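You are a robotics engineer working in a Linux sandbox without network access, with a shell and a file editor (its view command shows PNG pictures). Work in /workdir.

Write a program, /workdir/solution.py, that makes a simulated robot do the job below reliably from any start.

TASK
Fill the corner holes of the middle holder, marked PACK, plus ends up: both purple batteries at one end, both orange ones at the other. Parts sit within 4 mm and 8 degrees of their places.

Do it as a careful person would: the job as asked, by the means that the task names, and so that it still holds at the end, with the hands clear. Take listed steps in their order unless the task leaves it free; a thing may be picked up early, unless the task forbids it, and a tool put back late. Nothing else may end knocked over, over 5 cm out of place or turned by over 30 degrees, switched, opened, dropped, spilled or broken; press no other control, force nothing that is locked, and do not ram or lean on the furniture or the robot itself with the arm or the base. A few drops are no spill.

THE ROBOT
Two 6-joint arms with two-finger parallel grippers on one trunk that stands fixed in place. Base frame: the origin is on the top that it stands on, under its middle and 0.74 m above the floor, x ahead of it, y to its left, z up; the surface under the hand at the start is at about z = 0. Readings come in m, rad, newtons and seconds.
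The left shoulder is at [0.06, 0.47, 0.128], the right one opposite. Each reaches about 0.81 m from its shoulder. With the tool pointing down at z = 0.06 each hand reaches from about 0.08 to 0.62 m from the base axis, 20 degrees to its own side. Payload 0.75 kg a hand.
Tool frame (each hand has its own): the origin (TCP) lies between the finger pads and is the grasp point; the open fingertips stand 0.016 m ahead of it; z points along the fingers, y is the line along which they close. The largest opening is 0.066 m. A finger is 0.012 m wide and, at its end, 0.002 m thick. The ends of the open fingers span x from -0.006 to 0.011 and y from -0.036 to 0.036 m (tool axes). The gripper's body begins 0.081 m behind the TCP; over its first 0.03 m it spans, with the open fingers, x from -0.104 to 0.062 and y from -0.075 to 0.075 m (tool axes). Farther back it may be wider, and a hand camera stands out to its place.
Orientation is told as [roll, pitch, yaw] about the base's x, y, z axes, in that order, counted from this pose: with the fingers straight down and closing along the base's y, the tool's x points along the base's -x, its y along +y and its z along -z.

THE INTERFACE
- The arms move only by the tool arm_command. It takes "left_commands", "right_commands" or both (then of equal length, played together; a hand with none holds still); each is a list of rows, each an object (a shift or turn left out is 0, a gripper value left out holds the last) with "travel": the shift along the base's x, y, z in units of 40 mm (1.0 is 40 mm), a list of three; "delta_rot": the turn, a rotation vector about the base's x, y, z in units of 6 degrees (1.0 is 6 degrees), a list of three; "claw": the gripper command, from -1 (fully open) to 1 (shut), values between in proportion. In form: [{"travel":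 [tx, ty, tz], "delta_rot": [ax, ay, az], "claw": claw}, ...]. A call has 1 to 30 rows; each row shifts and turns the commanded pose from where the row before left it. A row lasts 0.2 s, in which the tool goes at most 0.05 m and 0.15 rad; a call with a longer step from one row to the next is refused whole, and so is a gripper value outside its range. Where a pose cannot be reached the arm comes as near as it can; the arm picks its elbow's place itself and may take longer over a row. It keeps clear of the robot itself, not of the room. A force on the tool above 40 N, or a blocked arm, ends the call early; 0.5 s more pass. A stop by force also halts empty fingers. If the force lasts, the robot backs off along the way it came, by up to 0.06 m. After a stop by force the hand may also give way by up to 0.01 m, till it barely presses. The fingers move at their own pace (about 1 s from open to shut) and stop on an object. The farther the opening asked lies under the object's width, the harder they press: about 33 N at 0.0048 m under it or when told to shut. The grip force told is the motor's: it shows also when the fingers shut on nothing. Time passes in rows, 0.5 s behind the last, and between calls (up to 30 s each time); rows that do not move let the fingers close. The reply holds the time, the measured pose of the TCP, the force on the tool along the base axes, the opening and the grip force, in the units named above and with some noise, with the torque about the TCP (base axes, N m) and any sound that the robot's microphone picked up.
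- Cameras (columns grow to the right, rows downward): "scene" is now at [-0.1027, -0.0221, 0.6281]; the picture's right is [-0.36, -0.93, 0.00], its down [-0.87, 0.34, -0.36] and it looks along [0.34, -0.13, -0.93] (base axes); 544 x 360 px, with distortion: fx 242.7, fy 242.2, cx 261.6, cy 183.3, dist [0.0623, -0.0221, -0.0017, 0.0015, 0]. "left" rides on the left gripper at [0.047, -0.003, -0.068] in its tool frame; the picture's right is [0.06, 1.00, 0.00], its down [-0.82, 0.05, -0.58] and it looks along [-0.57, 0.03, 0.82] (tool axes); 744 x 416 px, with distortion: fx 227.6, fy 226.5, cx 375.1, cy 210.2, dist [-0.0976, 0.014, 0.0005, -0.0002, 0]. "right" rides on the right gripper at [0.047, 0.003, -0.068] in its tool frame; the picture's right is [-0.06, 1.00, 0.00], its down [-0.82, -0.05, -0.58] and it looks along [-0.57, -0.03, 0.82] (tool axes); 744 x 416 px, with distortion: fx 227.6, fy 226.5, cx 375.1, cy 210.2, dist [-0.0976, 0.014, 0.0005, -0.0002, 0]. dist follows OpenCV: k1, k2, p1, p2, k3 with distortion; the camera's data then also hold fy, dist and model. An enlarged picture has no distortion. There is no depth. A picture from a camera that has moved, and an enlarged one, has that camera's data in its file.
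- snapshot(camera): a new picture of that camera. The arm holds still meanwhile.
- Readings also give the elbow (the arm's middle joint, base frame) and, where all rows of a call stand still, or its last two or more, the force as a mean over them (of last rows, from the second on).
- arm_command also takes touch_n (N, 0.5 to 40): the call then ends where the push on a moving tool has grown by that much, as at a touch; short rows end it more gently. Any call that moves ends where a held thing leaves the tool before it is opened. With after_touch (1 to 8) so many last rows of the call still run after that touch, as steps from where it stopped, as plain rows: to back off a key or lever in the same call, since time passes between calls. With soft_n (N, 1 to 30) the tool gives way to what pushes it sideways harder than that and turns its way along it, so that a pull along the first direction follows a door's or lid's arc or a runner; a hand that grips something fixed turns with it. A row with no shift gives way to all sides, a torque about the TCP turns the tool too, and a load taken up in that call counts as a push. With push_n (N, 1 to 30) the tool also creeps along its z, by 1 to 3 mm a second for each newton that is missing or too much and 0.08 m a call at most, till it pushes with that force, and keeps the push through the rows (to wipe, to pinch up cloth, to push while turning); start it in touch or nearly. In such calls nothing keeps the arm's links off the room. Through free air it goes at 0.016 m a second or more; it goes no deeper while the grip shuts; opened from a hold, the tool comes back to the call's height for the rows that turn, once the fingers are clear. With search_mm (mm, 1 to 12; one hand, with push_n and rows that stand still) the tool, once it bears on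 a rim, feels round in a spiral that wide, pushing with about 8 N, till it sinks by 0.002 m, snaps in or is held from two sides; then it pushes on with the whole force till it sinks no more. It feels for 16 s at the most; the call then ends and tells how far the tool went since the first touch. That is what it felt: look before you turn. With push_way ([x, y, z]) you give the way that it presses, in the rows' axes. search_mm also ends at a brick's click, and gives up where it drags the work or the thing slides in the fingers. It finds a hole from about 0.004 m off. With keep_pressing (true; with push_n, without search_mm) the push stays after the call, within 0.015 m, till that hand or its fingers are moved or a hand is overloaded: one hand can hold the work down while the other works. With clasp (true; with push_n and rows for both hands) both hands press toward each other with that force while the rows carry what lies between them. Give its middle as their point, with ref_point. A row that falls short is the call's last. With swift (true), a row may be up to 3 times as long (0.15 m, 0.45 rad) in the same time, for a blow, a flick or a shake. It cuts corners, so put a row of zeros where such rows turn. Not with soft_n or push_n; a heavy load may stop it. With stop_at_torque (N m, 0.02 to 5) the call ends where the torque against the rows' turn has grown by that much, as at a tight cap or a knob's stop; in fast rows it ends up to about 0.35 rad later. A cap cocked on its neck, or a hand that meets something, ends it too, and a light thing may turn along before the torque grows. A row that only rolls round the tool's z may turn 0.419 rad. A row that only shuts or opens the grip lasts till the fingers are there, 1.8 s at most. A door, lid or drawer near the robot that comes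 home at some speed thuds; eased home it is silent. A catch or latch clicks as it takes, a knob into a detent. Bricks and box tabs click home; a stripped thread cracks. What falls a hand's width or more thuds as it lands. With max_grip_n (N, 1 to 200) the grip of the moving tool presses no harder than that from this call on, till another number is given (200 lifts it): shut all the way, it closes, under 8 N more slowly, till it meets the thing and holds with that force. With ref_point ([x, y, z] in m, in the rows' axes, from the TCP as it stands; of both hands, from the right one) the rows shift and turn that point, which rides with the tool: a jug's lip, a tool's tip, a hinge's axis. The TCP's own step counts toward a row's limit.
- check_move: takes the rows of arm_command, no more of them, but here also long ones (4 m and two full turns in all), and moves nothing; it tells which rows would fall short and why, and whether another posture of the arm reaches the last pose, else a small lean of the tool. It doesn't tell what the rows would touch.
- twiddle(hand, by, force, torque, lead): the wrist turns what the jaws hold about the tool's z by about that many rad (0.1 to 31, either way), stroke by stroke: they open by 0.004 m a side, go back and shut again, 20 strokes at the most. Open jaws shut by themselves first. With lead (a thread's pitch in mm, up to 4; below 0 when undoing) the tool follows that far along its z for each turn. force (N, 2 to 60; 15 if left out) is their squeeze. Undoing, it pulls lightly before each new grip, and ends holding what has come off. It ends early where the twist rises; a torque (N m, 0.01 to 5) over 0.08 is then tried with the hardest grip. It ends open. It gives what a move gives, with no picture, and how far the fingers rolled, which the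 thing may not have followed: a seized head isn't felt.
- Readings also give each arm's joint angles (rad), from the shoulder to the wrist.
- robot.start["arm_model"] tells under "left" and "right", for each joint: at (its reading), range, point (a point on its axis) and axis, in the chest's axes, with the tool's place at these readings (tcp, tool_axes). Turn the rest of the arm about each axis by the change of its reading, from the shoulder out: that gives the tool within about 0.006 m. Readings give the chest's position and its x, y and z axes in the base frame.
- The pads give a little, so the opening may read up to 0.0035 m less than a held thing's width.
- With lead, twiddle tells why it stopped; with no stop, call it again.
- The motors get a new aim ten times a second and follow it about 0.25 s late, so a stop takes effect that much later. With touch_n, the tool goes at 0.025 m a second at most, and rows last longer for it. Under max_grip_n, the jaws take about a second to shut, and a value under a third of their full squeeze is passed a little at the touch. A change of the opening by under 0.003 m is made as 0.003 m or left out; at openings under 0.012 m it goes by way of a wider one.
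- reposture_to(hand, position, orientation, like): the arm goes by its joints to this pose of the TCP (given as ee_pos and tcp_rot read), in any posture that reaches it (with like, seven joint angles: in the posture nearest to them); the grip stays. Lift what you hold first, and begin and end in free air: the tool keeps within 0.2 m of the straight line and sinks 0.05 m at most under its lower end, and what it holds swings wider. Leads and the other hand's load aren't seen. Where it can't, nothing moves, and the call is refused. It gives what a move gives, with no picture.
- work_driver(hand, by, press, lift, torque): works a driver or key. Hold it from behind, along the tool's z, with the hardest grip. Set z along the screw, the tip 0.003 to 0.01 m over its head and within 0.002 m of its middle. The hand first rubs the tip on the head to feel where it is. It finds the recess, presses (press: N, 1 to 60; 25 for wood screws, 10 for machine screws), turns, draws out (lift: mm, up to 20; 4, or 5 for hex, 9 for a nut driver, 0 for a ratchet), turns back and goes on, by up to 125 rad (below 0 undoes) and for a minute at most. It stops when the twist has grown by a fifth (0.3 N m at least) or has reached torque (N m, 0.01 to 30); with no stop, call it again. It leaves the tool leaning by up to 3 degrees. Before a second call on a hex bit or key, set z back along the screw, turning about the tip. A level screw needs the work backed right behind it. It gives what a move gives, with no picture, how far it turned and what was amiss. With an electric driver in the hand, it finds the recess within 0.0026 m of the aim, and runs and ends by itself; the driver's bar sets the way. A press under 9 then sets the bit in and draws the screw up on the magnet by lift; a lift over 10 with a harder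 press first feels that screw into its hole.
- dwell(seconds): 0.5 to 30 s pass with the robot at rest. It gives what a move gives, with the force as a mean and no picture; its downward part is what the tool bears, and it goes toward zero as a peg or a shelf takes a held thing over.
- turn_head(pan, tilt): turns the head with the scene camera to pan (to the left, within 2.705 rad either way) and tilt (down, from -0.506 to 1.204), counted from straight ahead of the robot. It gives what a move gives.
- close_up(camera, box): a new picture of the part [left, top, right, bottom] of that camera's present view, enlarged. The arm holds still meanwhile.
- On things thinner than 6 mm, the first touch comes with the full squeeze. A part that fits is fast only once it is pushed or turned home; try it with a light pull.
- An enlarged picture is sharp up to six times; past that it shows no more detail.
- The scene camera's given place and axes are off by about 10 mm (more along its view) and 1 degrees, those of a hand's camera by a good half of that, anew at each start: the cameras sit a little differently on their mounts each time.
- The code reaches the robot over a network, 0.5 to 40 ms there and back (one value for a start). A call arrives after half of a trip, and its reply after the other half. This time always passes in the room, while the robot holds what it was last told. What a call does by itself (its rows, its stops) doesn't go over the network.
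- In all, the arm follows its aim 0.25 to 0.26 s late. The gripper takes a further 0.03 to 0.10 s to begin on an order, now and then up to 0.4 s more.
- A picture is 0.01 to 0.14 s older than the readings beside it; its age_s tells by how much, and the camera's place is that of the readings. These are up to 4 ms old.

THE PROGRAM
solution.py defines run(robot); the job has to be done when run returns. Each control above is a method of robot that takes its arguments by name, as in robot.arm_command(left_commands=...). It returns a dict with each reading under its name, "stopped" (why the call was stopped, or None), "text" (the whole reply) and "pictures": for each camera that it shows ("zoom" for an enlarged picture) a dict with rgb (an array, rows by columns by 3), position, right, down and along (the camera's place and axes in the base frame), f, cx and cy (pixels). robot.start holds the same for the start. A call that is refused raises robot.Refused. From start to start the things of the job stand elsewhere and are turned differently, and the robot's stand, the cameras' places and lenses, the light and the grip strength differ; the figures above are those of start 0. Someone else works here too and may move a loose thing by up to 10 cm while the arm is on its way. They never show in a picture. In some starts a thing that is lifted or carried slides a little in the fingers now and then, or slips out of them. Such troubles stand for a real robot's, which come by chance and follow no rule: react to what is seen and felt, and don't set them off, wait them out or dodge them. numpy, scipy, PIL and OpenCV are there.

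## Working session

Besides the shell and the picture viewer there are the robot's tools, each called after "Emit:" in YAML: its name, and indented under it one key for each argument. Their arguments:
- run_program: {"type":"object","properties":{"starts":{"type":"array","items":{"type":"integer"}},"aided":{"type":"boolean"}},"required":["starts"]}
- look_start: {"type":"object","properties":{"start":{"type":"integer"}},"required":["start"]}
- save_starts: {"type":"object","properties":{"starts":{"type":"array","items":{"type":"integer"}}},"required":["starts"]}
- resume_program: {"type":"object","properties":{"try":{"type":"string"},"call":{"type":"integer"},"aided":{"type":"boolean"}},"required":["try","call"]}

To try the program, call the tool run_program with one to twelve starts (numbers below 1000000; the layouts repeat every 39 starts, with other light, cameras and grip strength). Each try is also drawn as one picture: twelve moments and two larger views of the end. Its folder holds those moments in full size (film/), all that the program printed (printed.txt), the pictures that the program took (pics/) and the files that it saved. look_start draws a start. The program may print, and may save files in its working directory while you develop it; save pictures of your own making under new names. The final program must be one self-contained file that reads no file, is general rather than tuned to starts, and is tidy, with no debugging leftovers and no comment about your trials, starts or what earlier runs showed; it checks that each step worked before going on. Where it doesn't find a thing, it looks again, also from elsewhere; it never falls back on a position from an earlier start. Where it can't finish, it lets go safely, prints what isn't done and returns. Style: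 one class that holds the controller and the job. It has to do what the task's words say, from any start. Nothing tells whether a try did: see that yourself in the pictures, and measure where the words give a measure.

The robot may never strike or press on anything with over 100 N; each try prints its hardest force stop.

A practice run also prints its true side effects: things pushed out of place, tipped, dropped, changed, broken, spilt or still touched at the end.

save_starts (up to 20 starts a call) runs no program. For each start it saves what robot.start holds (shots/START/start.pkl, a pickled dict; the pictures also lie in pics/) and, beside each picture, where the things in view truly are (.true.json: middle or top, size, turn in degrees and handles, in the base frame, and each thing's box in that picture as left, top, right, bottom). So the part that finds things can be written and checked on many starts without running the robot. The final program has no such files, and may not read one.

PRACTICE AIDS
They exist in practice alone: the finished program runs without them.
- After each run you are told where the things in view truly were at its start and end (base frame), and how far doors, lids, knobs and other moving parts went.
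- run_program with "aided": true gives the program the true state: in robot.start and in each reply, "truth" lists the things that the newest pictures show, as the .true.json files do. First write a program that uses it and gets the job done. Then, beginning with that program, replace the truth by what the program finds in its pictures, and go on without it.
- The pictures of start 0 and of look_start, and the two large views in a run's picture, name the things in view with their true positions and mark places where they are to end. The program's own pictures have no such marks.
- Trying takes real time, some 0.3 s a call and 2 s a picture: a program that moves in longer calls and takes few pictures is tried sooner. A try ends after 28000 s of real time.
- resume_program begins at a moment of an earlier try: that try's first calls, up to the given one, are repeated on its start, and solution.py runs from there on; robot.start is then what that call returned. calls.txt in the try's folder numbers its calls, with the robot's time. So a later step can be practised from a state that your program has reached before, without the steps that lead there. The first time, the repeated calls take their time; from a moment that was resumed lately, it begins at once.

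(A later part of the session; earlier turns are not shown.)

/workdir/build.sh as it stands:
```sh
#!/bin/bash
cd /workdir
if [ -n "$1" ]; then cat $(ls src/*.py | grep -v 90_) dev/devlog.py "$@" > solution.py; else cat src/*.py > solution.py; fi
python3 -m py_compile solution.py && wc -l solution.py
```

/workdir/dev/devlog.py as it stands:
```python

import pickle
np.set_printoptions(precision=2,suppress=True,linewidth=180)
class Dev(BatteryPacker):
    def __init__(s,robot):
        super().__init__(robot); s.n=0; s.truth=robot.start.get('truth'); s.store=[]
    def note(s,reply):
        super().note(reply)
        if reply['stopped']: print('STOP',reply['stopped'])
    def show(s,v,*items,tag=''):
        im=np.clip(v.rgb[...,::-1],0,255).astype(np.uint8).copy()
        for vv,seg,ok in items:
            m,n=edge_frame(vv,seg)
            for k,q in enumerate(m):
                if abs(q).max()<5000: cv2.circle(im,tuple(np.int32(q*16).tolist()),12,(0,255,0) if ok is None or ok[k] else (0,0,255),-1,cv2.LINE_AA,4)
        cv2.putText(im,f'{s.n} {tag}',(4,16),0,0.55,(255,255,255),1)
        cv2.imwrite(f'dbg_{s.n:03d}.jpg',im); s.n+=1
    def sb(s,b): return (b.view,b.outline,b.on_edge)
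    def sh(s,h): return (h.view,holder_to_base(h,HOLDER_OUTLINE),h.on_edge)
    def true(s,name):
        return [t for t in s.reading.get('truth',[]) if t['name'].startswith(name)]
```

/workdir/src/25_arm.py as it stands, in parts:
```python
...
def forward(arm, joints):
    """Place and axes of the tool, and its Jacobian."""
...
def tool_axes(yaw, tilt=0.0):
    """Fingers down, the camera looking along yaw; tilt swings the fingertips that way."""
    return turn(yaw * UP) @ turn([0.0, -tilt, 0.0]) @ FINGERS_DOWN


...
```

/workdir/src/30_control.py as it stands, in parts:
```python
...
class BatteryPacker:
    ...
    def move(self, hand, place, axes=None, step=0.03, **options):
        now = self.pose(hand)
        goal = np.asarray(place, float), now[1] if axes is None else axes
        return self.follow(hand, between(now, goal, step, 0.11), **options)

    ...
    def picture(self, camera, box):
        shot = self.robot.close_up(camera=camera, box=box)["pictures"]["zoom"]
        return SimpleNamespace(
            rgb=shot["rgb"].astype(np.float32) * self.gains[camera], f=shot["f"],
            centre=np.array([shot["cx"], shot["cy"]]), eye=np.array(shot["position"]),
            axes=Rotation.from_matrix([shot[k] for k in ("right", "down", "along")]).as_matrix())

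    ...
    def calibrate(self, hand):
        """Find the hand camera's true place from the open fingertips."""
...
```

View /workdir/start0/pics/000_scene.png

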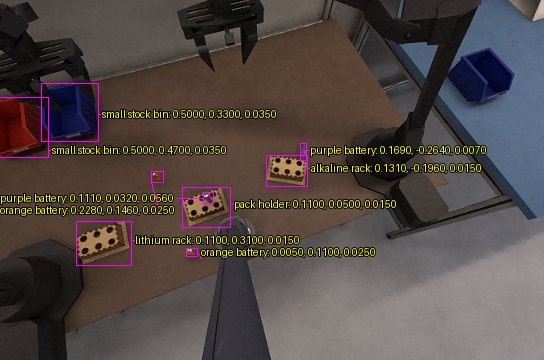

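```bash
cd /workdir; cat runs/013_start1/printed.txt; ls runs/013_start1; cat shots/1/pics/*scene*.true.json | head -80
```

```text
True [ 4.88  3.74 -0.  ]
0.013 21.9
pred [-0.91 -2.61 46.84] [ 0.01  0.01 -1.  ]
lifted held [-2.42 -1.22 46.35] [0.96 1.71] 0.49 0.013
first   H [110.33  47.69] 93.6 0.91 dtop [ 0.1 -0.1  0.1] [0.9 1.7] 0.72 | foot [ 2.2 -0.2 57.3] [-0.2  0.1] [-1.3, 6.1, -1.8]
        H [111.7  48.2] 93.8 0.83 dtop [ 0.  -0.   0.1] [1.  1.7] 0.57 | foot [ 0.1 -1.7 23.6] [-0.1  0.6] [0.0, -0.3, 2.1]
pre     H [112.9  46.7] 93.9 0.8 dtop [ 0.1 -0.  -0. ] [0.9 1.7] 0.57 | foot [-3.8  0.8  5.5] [12.1  0.7] [2.5, -7.1, -0.9]
pre2    H [112.77  46.49] 93.9 0.8 dtop [ 0.1 -0.  -0. ] [0.9 1.7] 0.57 | foot [-2.9  0.4  3.5] [12.1  0.1] [-1.5, 3.5, -0.2]
dip     H [112.55  46.47] 93.9 0.78 dtop [0. 0. 0.] [0.9 1.7] 0.56 | foot [-2.1 -1.5  2.8] [12.   0.3] [0.1, 1.6, 1.0]
sweep   H [112.91  46.39] 93.9 0.83 dtop [ 0.1 -0.   0. ] [1.  1.7] 0.58 | foot [ 0.6 -0.7 -1.2] [11.6  0.1] [0.0, 0.4, 2.1]
half    H [113.01  47.16] 93.6 0.8 dtop [ 0.1 -0.   0. ] [0.9 1.7] 0.57 | foot [ 0.5 -1.9 -6.9] [ 6.5 -0.4] [2.3, -8.0, -0.9]
deep    H [112.64  48.33] 93.7 0.75 dtop [ 0.  -0.   0.1] [0.9 1.7] 0.62 | foot [  0.6  -0.4 -14.3] [-0.  -0.5] [1.6, -7.6, -0.6]
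[([-0.003, 0.125, 0.025], 0, 59.0), ([0.125, 0.081, 0.042], 2, 77.0), ([0.11, 0.05, 0.015], 0, -90.0)]
up held [-1.27  0.17 45.71] [0.31 0.08] 0.92 0.013
pre     H [112.2   49.71] 94.6 0.84 dtop [ 0. -0.  0.] [0.2 0.1] 0.91 | foot [-1.3 -2.2  6.8] [11.6  0.9] [1.9, -6.9, -2.0]
pre2    H [113.81  50.04] 94.7 0.78 dtop [ 0.1 -0.   0. ] [0.4 0.1] 0.87 | foot [-5.   1.   4.5] [11.8  0.2] [1.2, -4.7, -2.2]
dip     H [113.45  49.83] 94.7 0.79 dtop [-0.  -0.   0.1] [0.3 0.1] 0.9 | foot [-1.8  0.   2. ] [11.8  0.7] [-0.1, 0.0, 2.7]
sweep   H [113.58  50.33] 94.7 0.81 dtop [ 0. -0.  0.] [0.3 0.1] 0.87 | foot [-1.5  1.1  0.4] [12.   0.3] [-2.7, 4.9, 3.6]
half    H [115.64  52.22] 93.3 0.81 dtop [-0. -0.  0.] [-0.4  0.1] 0.79 | foot [-0.1  0.2 -7.5] [ 7.  -1.1] [2.0, -7.5, -0.4]
deep    H [115.98  52.5 ] 92.7 0.77 dtop [ 0. -0.  0.] [-0.3  0.1] 0.79 | foot [ -0.1  -0.7 -13.8] [0.6 0.1] [1.7, -7.8, -1.4]
[([-0.003, 0.125, 0.025], 0, 59.0), ([0.129, 0.084, 0.042], 0, 77.0), ([0.114, 0.055, 0.015], 0, -91.0)]
up held [-1.25  0.14 45.75] [0.26 0.13] 0.93 0.013
pre     H [115.64  52.77] 93.4 0.84 dtop [ 0.1 -0.   0. ] [0.2 0.1] 0.89 | foot [-1.1 -2.1  6.4] [11.1  0.7] [-2.3, 6.2, -1.0]
pre2    H [116.25  52.98] 93.3 0.81 dtop [ 0. -0. -0.] [0.3 0.1] 0.89 | foot [-4.  -2.1  5.4] [12.8  0.1] [-2.3, 5.2, -1.0]
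dip     H [116.5   53.05] 93.3 0.82 dtop [ 0. -0. -0.] [0.3 0.1] 0.87 | foot [-1.6 -4.1  1.5] [11.8  0.4] [0.7, -0.3, 3.8]
sweep   H [116.28  53.01] 93.3 0.82 dtop [ 0. -0.  0.] [0.2 0.1] 0.87 | foot [-1.5 -3.9  1.4] [11.7  0.3] [-0.1, 0.8, 8.7]
half    H [116.1   53.56] 93.2 0.81 dtop [-0.  -0.   0.1] [0.2 0.2] 0.83 | foot [-1.6 -3.8  0.7] [6.3 0.7] [-0.4, -5.1, 8.9]
deep    H [116.02  53.98] 93.2 0.82 dtop [-0.  0. -0.] [0.2 0.1] 0.07 | foot [ 6.3 -3.4 -6. ] [-0.5  0.8] [-0.8, 0.1, 20.8]
[([-0.003, 0.125, 0.025], 0, 59.0), ([0.133, 0.083, 0.056], 12, 77.0), ([0.114, 0.056, 0.015], 0, -91.0)]
up held [-3.76  0.27 45.53] [ 4.78 -0.65] 0.11 0.0132
calls.txt
dbg_000.jpg
dbg_001.jpg
dbg_002.jpg
dbg_003.jpg
dbg_004.jpg
dbg_005.jpg
dbg_006.jpg
dbg_007.jpg
dbg_008.jpg
dbg_009.jpg
dbg_010.jpg
dbg_011.jpg
dbg_012.jpg
dbg_013.jpg
dbg_014.jpg
dbg_015.jpg
dbg_016.jpg
dbg_017.jpg
dbg_018.jpg
dbg_019.jpg
dbg_020.jpg
dbg_021.jpg
dbg_022.jpg
dbg_023.jpg
film
film.png
pics
printed.txt
solution.py
{"time_s": 0.0, "things": [{"name": "purple battery", "centre": [0.111, 0.032, 0.056], "size": [0.014, 0.014, 0.05], "yaw": -70.0, "tilt": 0, "foot_top_z": [0.03, 0.081], "box": [214, 193, 224, 205]}, {"name": "purple battery", "centre": [0.167, -0.052, 0.025], "size": [0.014, 0.014, 0.05], "yaw": 3.0, "tilt": 0, "foot_top_z": [0.0, 0.051], "box": [245, 167, 251, 179]}, {"name": "orange battery", "centre": [-0.003, 0.125, 0.025], "size": [0.014, 0.014, 0.05], "yaw": 59.0, "tilt": 0, "foot_top_z": [0.0, 0.051], "box": [187, 256, 199, 264]}, {"name": "orange battery", "centre": [0.243, 0.128, 0.025], "size": [0.014, 0.014, 0.05], "yaw": 77.0, "tilt": 0, "foot_top_z": [0.0, 0.051], "box": [167, 160, 179, 173]}, {"name": "pack holder", "centre": [0.11, 0.05, 0.015], "size": [0.11, 0.075, 0.03], "yaw":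 -90.0, "tilt": 0, "foot_top_z": [0.0, 0.03], "box": [192, 188, 241, 227]}, {"name": "lithium rack", "centre": [0.11, 0.31, 0.015], "size": [0.11, 0.075, 0.03], "yaw": -90.0, "tilt": 0, "foot_top_z": [0.0, 0.03], "box": [82, 217, 136, 261]}, {"name": "small stock bin", "centre": [0.5, 0.33, 0.035], "size": [0.1, 0.14, 0.07], "yaw": -93.0, "tilt": 0, "foot_top_z": [0.0, 0.07], "box": [53, 71, 110, 132]}, {"name": "alkaline rack", "centre": [0.11, -0.21, 0.015], "size": [0.11, 0.075, 0.03], "yaw": -90.0, "tilt": 0, "foot_top_z": [0.0, 0.03], "box": [287, 162, 337, 199]}, {"name": "small stock bin", "centre": [0.5, 0.47, 0.035], "size": [0.1, 0.14, 0.07], "yaw": -88.0, "tilt": 0, "foot_top_z": [0.0, 0.07], "box": [-5, 81, 59, 145]}]}
```

```bash
cd /workdir; python3 mont.py /tmp/m.png 2 1 runs/013_start1/dbg_00{0,1,3,5,6,8}.jpg; ls runs/013_start1/pics | head -50; cat mont.py
```

```text
000_left.json
000_left.png
000_right.json
000_right.png
000_scene.json
000_scene.png
004_zoom.json
004_zoom.png
010_zoom.json
010_zoom.png
014_zoom.json
014_zoom.png
016_zoom.json
016_zoom.png
019_zoom.json
019_zoom.png
022_zoom.json
022_zoom.png
024_zoom.json
024_zoom.png
030_zoom.json
030_zoom.png
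035_zoom.json
035_zoom.png
037_zoom.json
037_zoom.png
039_zoom.json
039_zoom.png
042_zoom.json
042_zoom.png
044_zoom.json
044_zoom.png
046_zoom.json
046_zoom.png
053_zoom.json
053_zoom.png
060_zoom.json
060_zoom.png
062_zoom.json
062_zoom.png
064_zoom.json
064_zoom.png
066_zoom.json
066_zoom.png
069_zoom.json
069_zoom.png
071_zoom.json
071_zoom.png
073_zoom.json
073_zoom.png
import sys,cv2,numpy as np
def mont(ims,cols,scale=1.0):
    h=max(i.shape[0] for i in ims); w=max(i.shape[1] for i in ims)
    rows=(len(ims)+cols-1)//cols
    M=np.zeros((rows*h,cols*w,3),np.uint8)
    for k,i in enumerate(ims):
        M[k//cols*h:k//cols*h+i.shape[0],k%cols*w:k%cols*w+i.shape[1]]=i
    if scale!=1: M=cv2.resize(M,None,fx=scale,fy=scale,interpolation=cv2.INTER_AREA if scale<1 else cv2.INTER_CUBIC)
    return M
if __name__=='__main__':
    out,cols,scale=sys.argv[1],int(sys.argv[2]),float(sys.argv[3])
    cv2.imwrite(out,mont([cv2.imread(f) for f in sys.argv[4:]],cols,scale))
```

View /tmp/m.png

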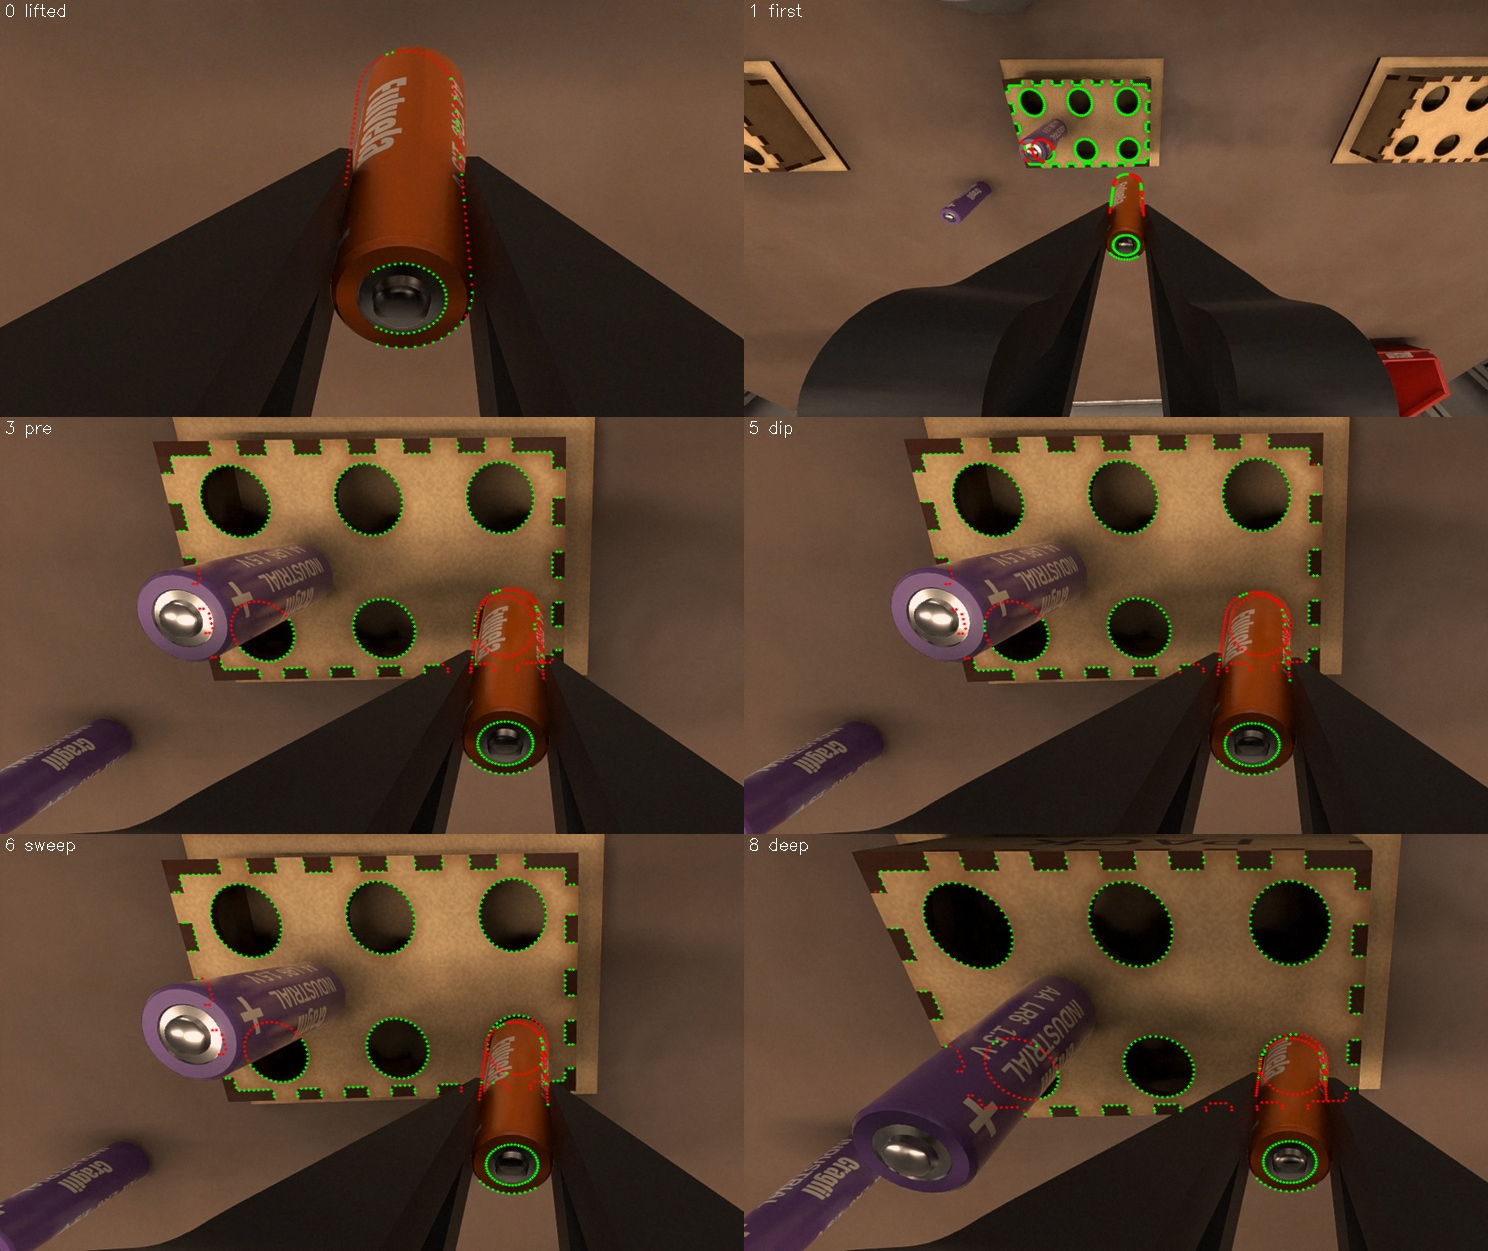

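```bash
cd /workdir; ls runs/013_start1/film; python3 -c "
import cv2,glob
fs=sorted(glob.glob('runs/013_start1/film/*'))
print([cv2.imread(f).shape for f in fs])
"; python3 mont.py /tmp/m.png 2 1 $(ls runs/013_start1/film/* | sed -n '3p;8p;13p;14p'); cat runs/013_start1/pics/010_zoom.json; python3 -c "
import pickle
s=pickle.load(open('shots/1/start.pkl','rb'))
print(s.keys()); print(s['arm_model']['left'])"
```

```text
00_0s.png
01_5s.png
02_11s.png
03_16s.png
04_22s.png
05_27s.png
06_32s.png
07_38s.png
08_44s.png
09_49s.png
10_55s.png
11_57s.png
[(400, 640, 3), (400, 640, 3), (400, 640, 3), (400, 640, 3), (400, 640, 3), (400, 640, 3), (400, 640, 3), (400, 640, 3), (400, 640, 3), (400, 640, 3), (400, 640, 3), (400, 640, 3)]
{"position": [0.1956, 0.1253, 0.1783], "right": [-0.058, 0.9984, 0.0042], "down": [0.8149, 0.045, 0.5779], "along": [0.5768, 0.0369, -0.8161], "f": 708.8, "cx": 394.5, "cy": 394.9, "age_s": 0.105}dict_keys(['stopped', 'text', 't', 'left_ee_pos', 'left_tcp_rot', 'left_ft_force', 'left_wrist_torque', 'left_gripper_width', 'left_grip_force', 'left_joint angles', 'left_elbow', 'right_ee_pos', 'right_tcp_rot', 'right_ft_force', 'right_wrist_torque', 'right_gripper_width', 'right_grip_force', 'right_joint angles', 'right_elbow', 'chest position', 'chest axes', 'head pan, tilt', 'pictures', 'arm_model'])
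{'at': [0.4873, -0.33406, 0.0, 1.76749, -0.00087, 1.72055, 0.48468], 'range': [[-3.05433, 3.05433], [-1.81514, 1.22173], [0.0, 0.0], [0.03491, 3.10669], [-3.05433, 3.05433], [-1.8326, 2.19911], [-3.05433, 3.05433]], 'point': [[0.06, 0.47, -0.048], [0.06, 0.47, 0.0], [0.06, 0.47, 0.0], [0.0228, 0.4897, 0.303], [0.1979, 0.3969, 0.3304], [0.2854, 0.3506, 0.344], [0.2843, 0.3513, 0.2393]], 'axis': [[0.0, 0.0, -1.0], [0.4682, 0.8836, 0.0], [0.0, 0.0, 0.0], [0.4682, 0.8836, 0.0], [-0.8753, 0.4638, -0.1369], [0.4681, 0.8837, 0.0009], [0.0105, -0.0066, 0.9999]], 'slides': [False, False, False, False, False, False, False], 'tcp': [0.2834, 0.3519, 0.1443], 'tool_axes': [[-1.0, 0.0017, 0.0097], [0.0017, 1.0, 0.0066], [-0.0097, 0.0066, -0.9999]]}
```

View /tmp/m.png

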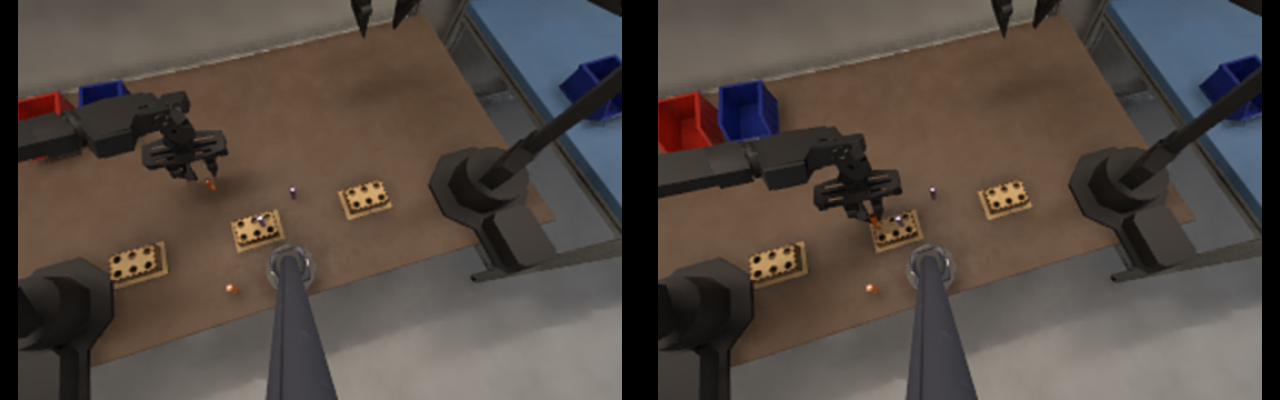

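View /workdir/runs/013_start1/film.png

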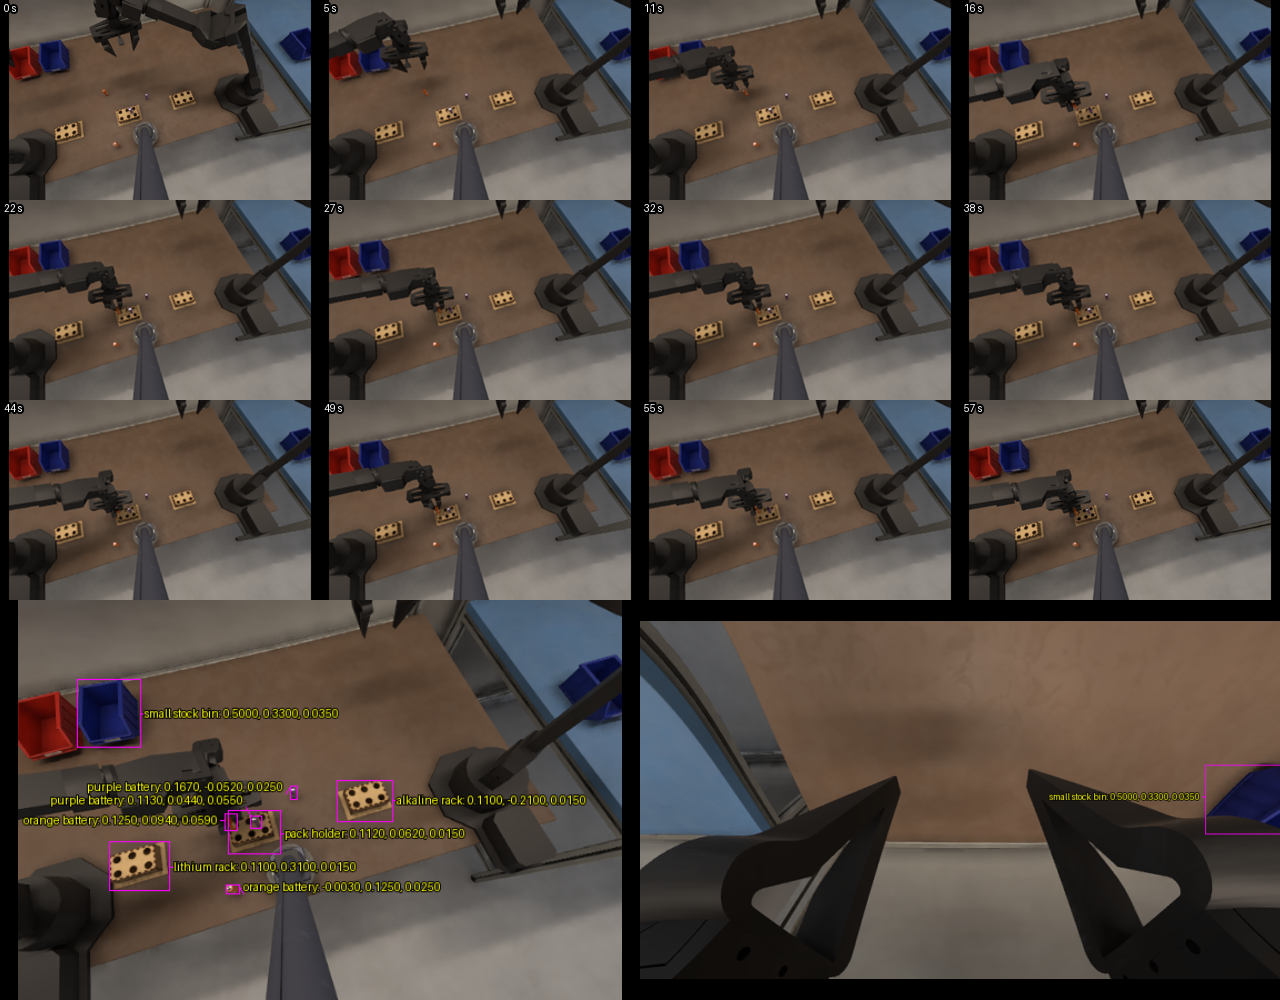

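```bash
cd /workdir; python3 - <<'E'
import pickle,numpy as np
np.set_printoptions(precision=3,suppress=True)
A=[]
for k in range(40):
    s=pickle.load(open(f'shots/{k}/start.pkl','rb'))
    A.append(np.r_[s['left_ee_pos'],s['left_tcp_rot'],s['right_ee_pos'],s['right_tcp_rot'],s['pictures']['scene']['f'],s['pictures']['left']['f'],s['chest position']])
A=np.array(A);print(A.min(0));print(A.max(0))
E
cat > dev/e10.py <<'E'
def run(robot):
    s=Dev(robot)
    for h in s.hands.values():
        s.move(h,[0.3,0.16*h.side,0.16],tool_axes(0)); print(s.calibrate(h))
    for h in s.hands.values():
        s.move(h,[0.33,0.45*h.side,0.22],tool_axes(0))
    r=robot.turn_head(pan=0,tilt=1.204); s.note(r)
    print(r.keys(), r.get('pictures',{}).keys())
    views=[]
    for top in (60,180):
        for left in (0,181,362):
            views.append(s.picture('scene',[left,top,left+182,top+120]))
    for v in views: v.rgb=v.rgb.astype(np.uint8)
    pickle.dump(([vars(v) for v in views],robot.start['truth']),open('tiles.pkl','wb'))
    print([(v.f,v.centre,v.eye) for v in views])
    if abs(robot.start['left_ee_pos'][0]-0.3554)>1e-4: return
    h=s.hands['left']; s.move(h,[0.2,0.2,0.15],tool_axes(0))
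    p,R=forward(h.arm,h.aim)[:2]
    for z in (0.05,0.13):
      for yaw in (0,90,-90,-170):
        for x,y in ((0.0,0.16),(0.0,0.13),(0,0.11),(0,0.09),(0,0.07),(0.06,0.06),(0.14,0),(0.12,0),(0.1,0),(0.08,0),(0.06,0)):
            rows=[{'travel':((np.array([0.2,y,z])-p)/0.04).tolist(),'delta_rot':[0,0,yaw/6]},{'travel':[(x-0.2)/0.04,0,0]}]
            r=robot.check_move(left_commands=rows)
            print(z,yaw,x,y,r['text'][:260].replace('\n',' '))
    print({k:v for k,v in r.items()})
E
./build.sh dev/e10.py
```

```text
[  0.262  -0.009   0.213  -0.002   0.007  -0.007   0.27   -0.471   0.203
  -0.016   0.005  -0.003 209.2   227.6    -0.     -0.      0.128]
[  0.397   0.484   0.328   0.016   0.016   0.002   0.396   0.007   0.322
   0.002   0.016   0.005 282.6   227.6     0.      0.      0.128]
653 solution.py
```

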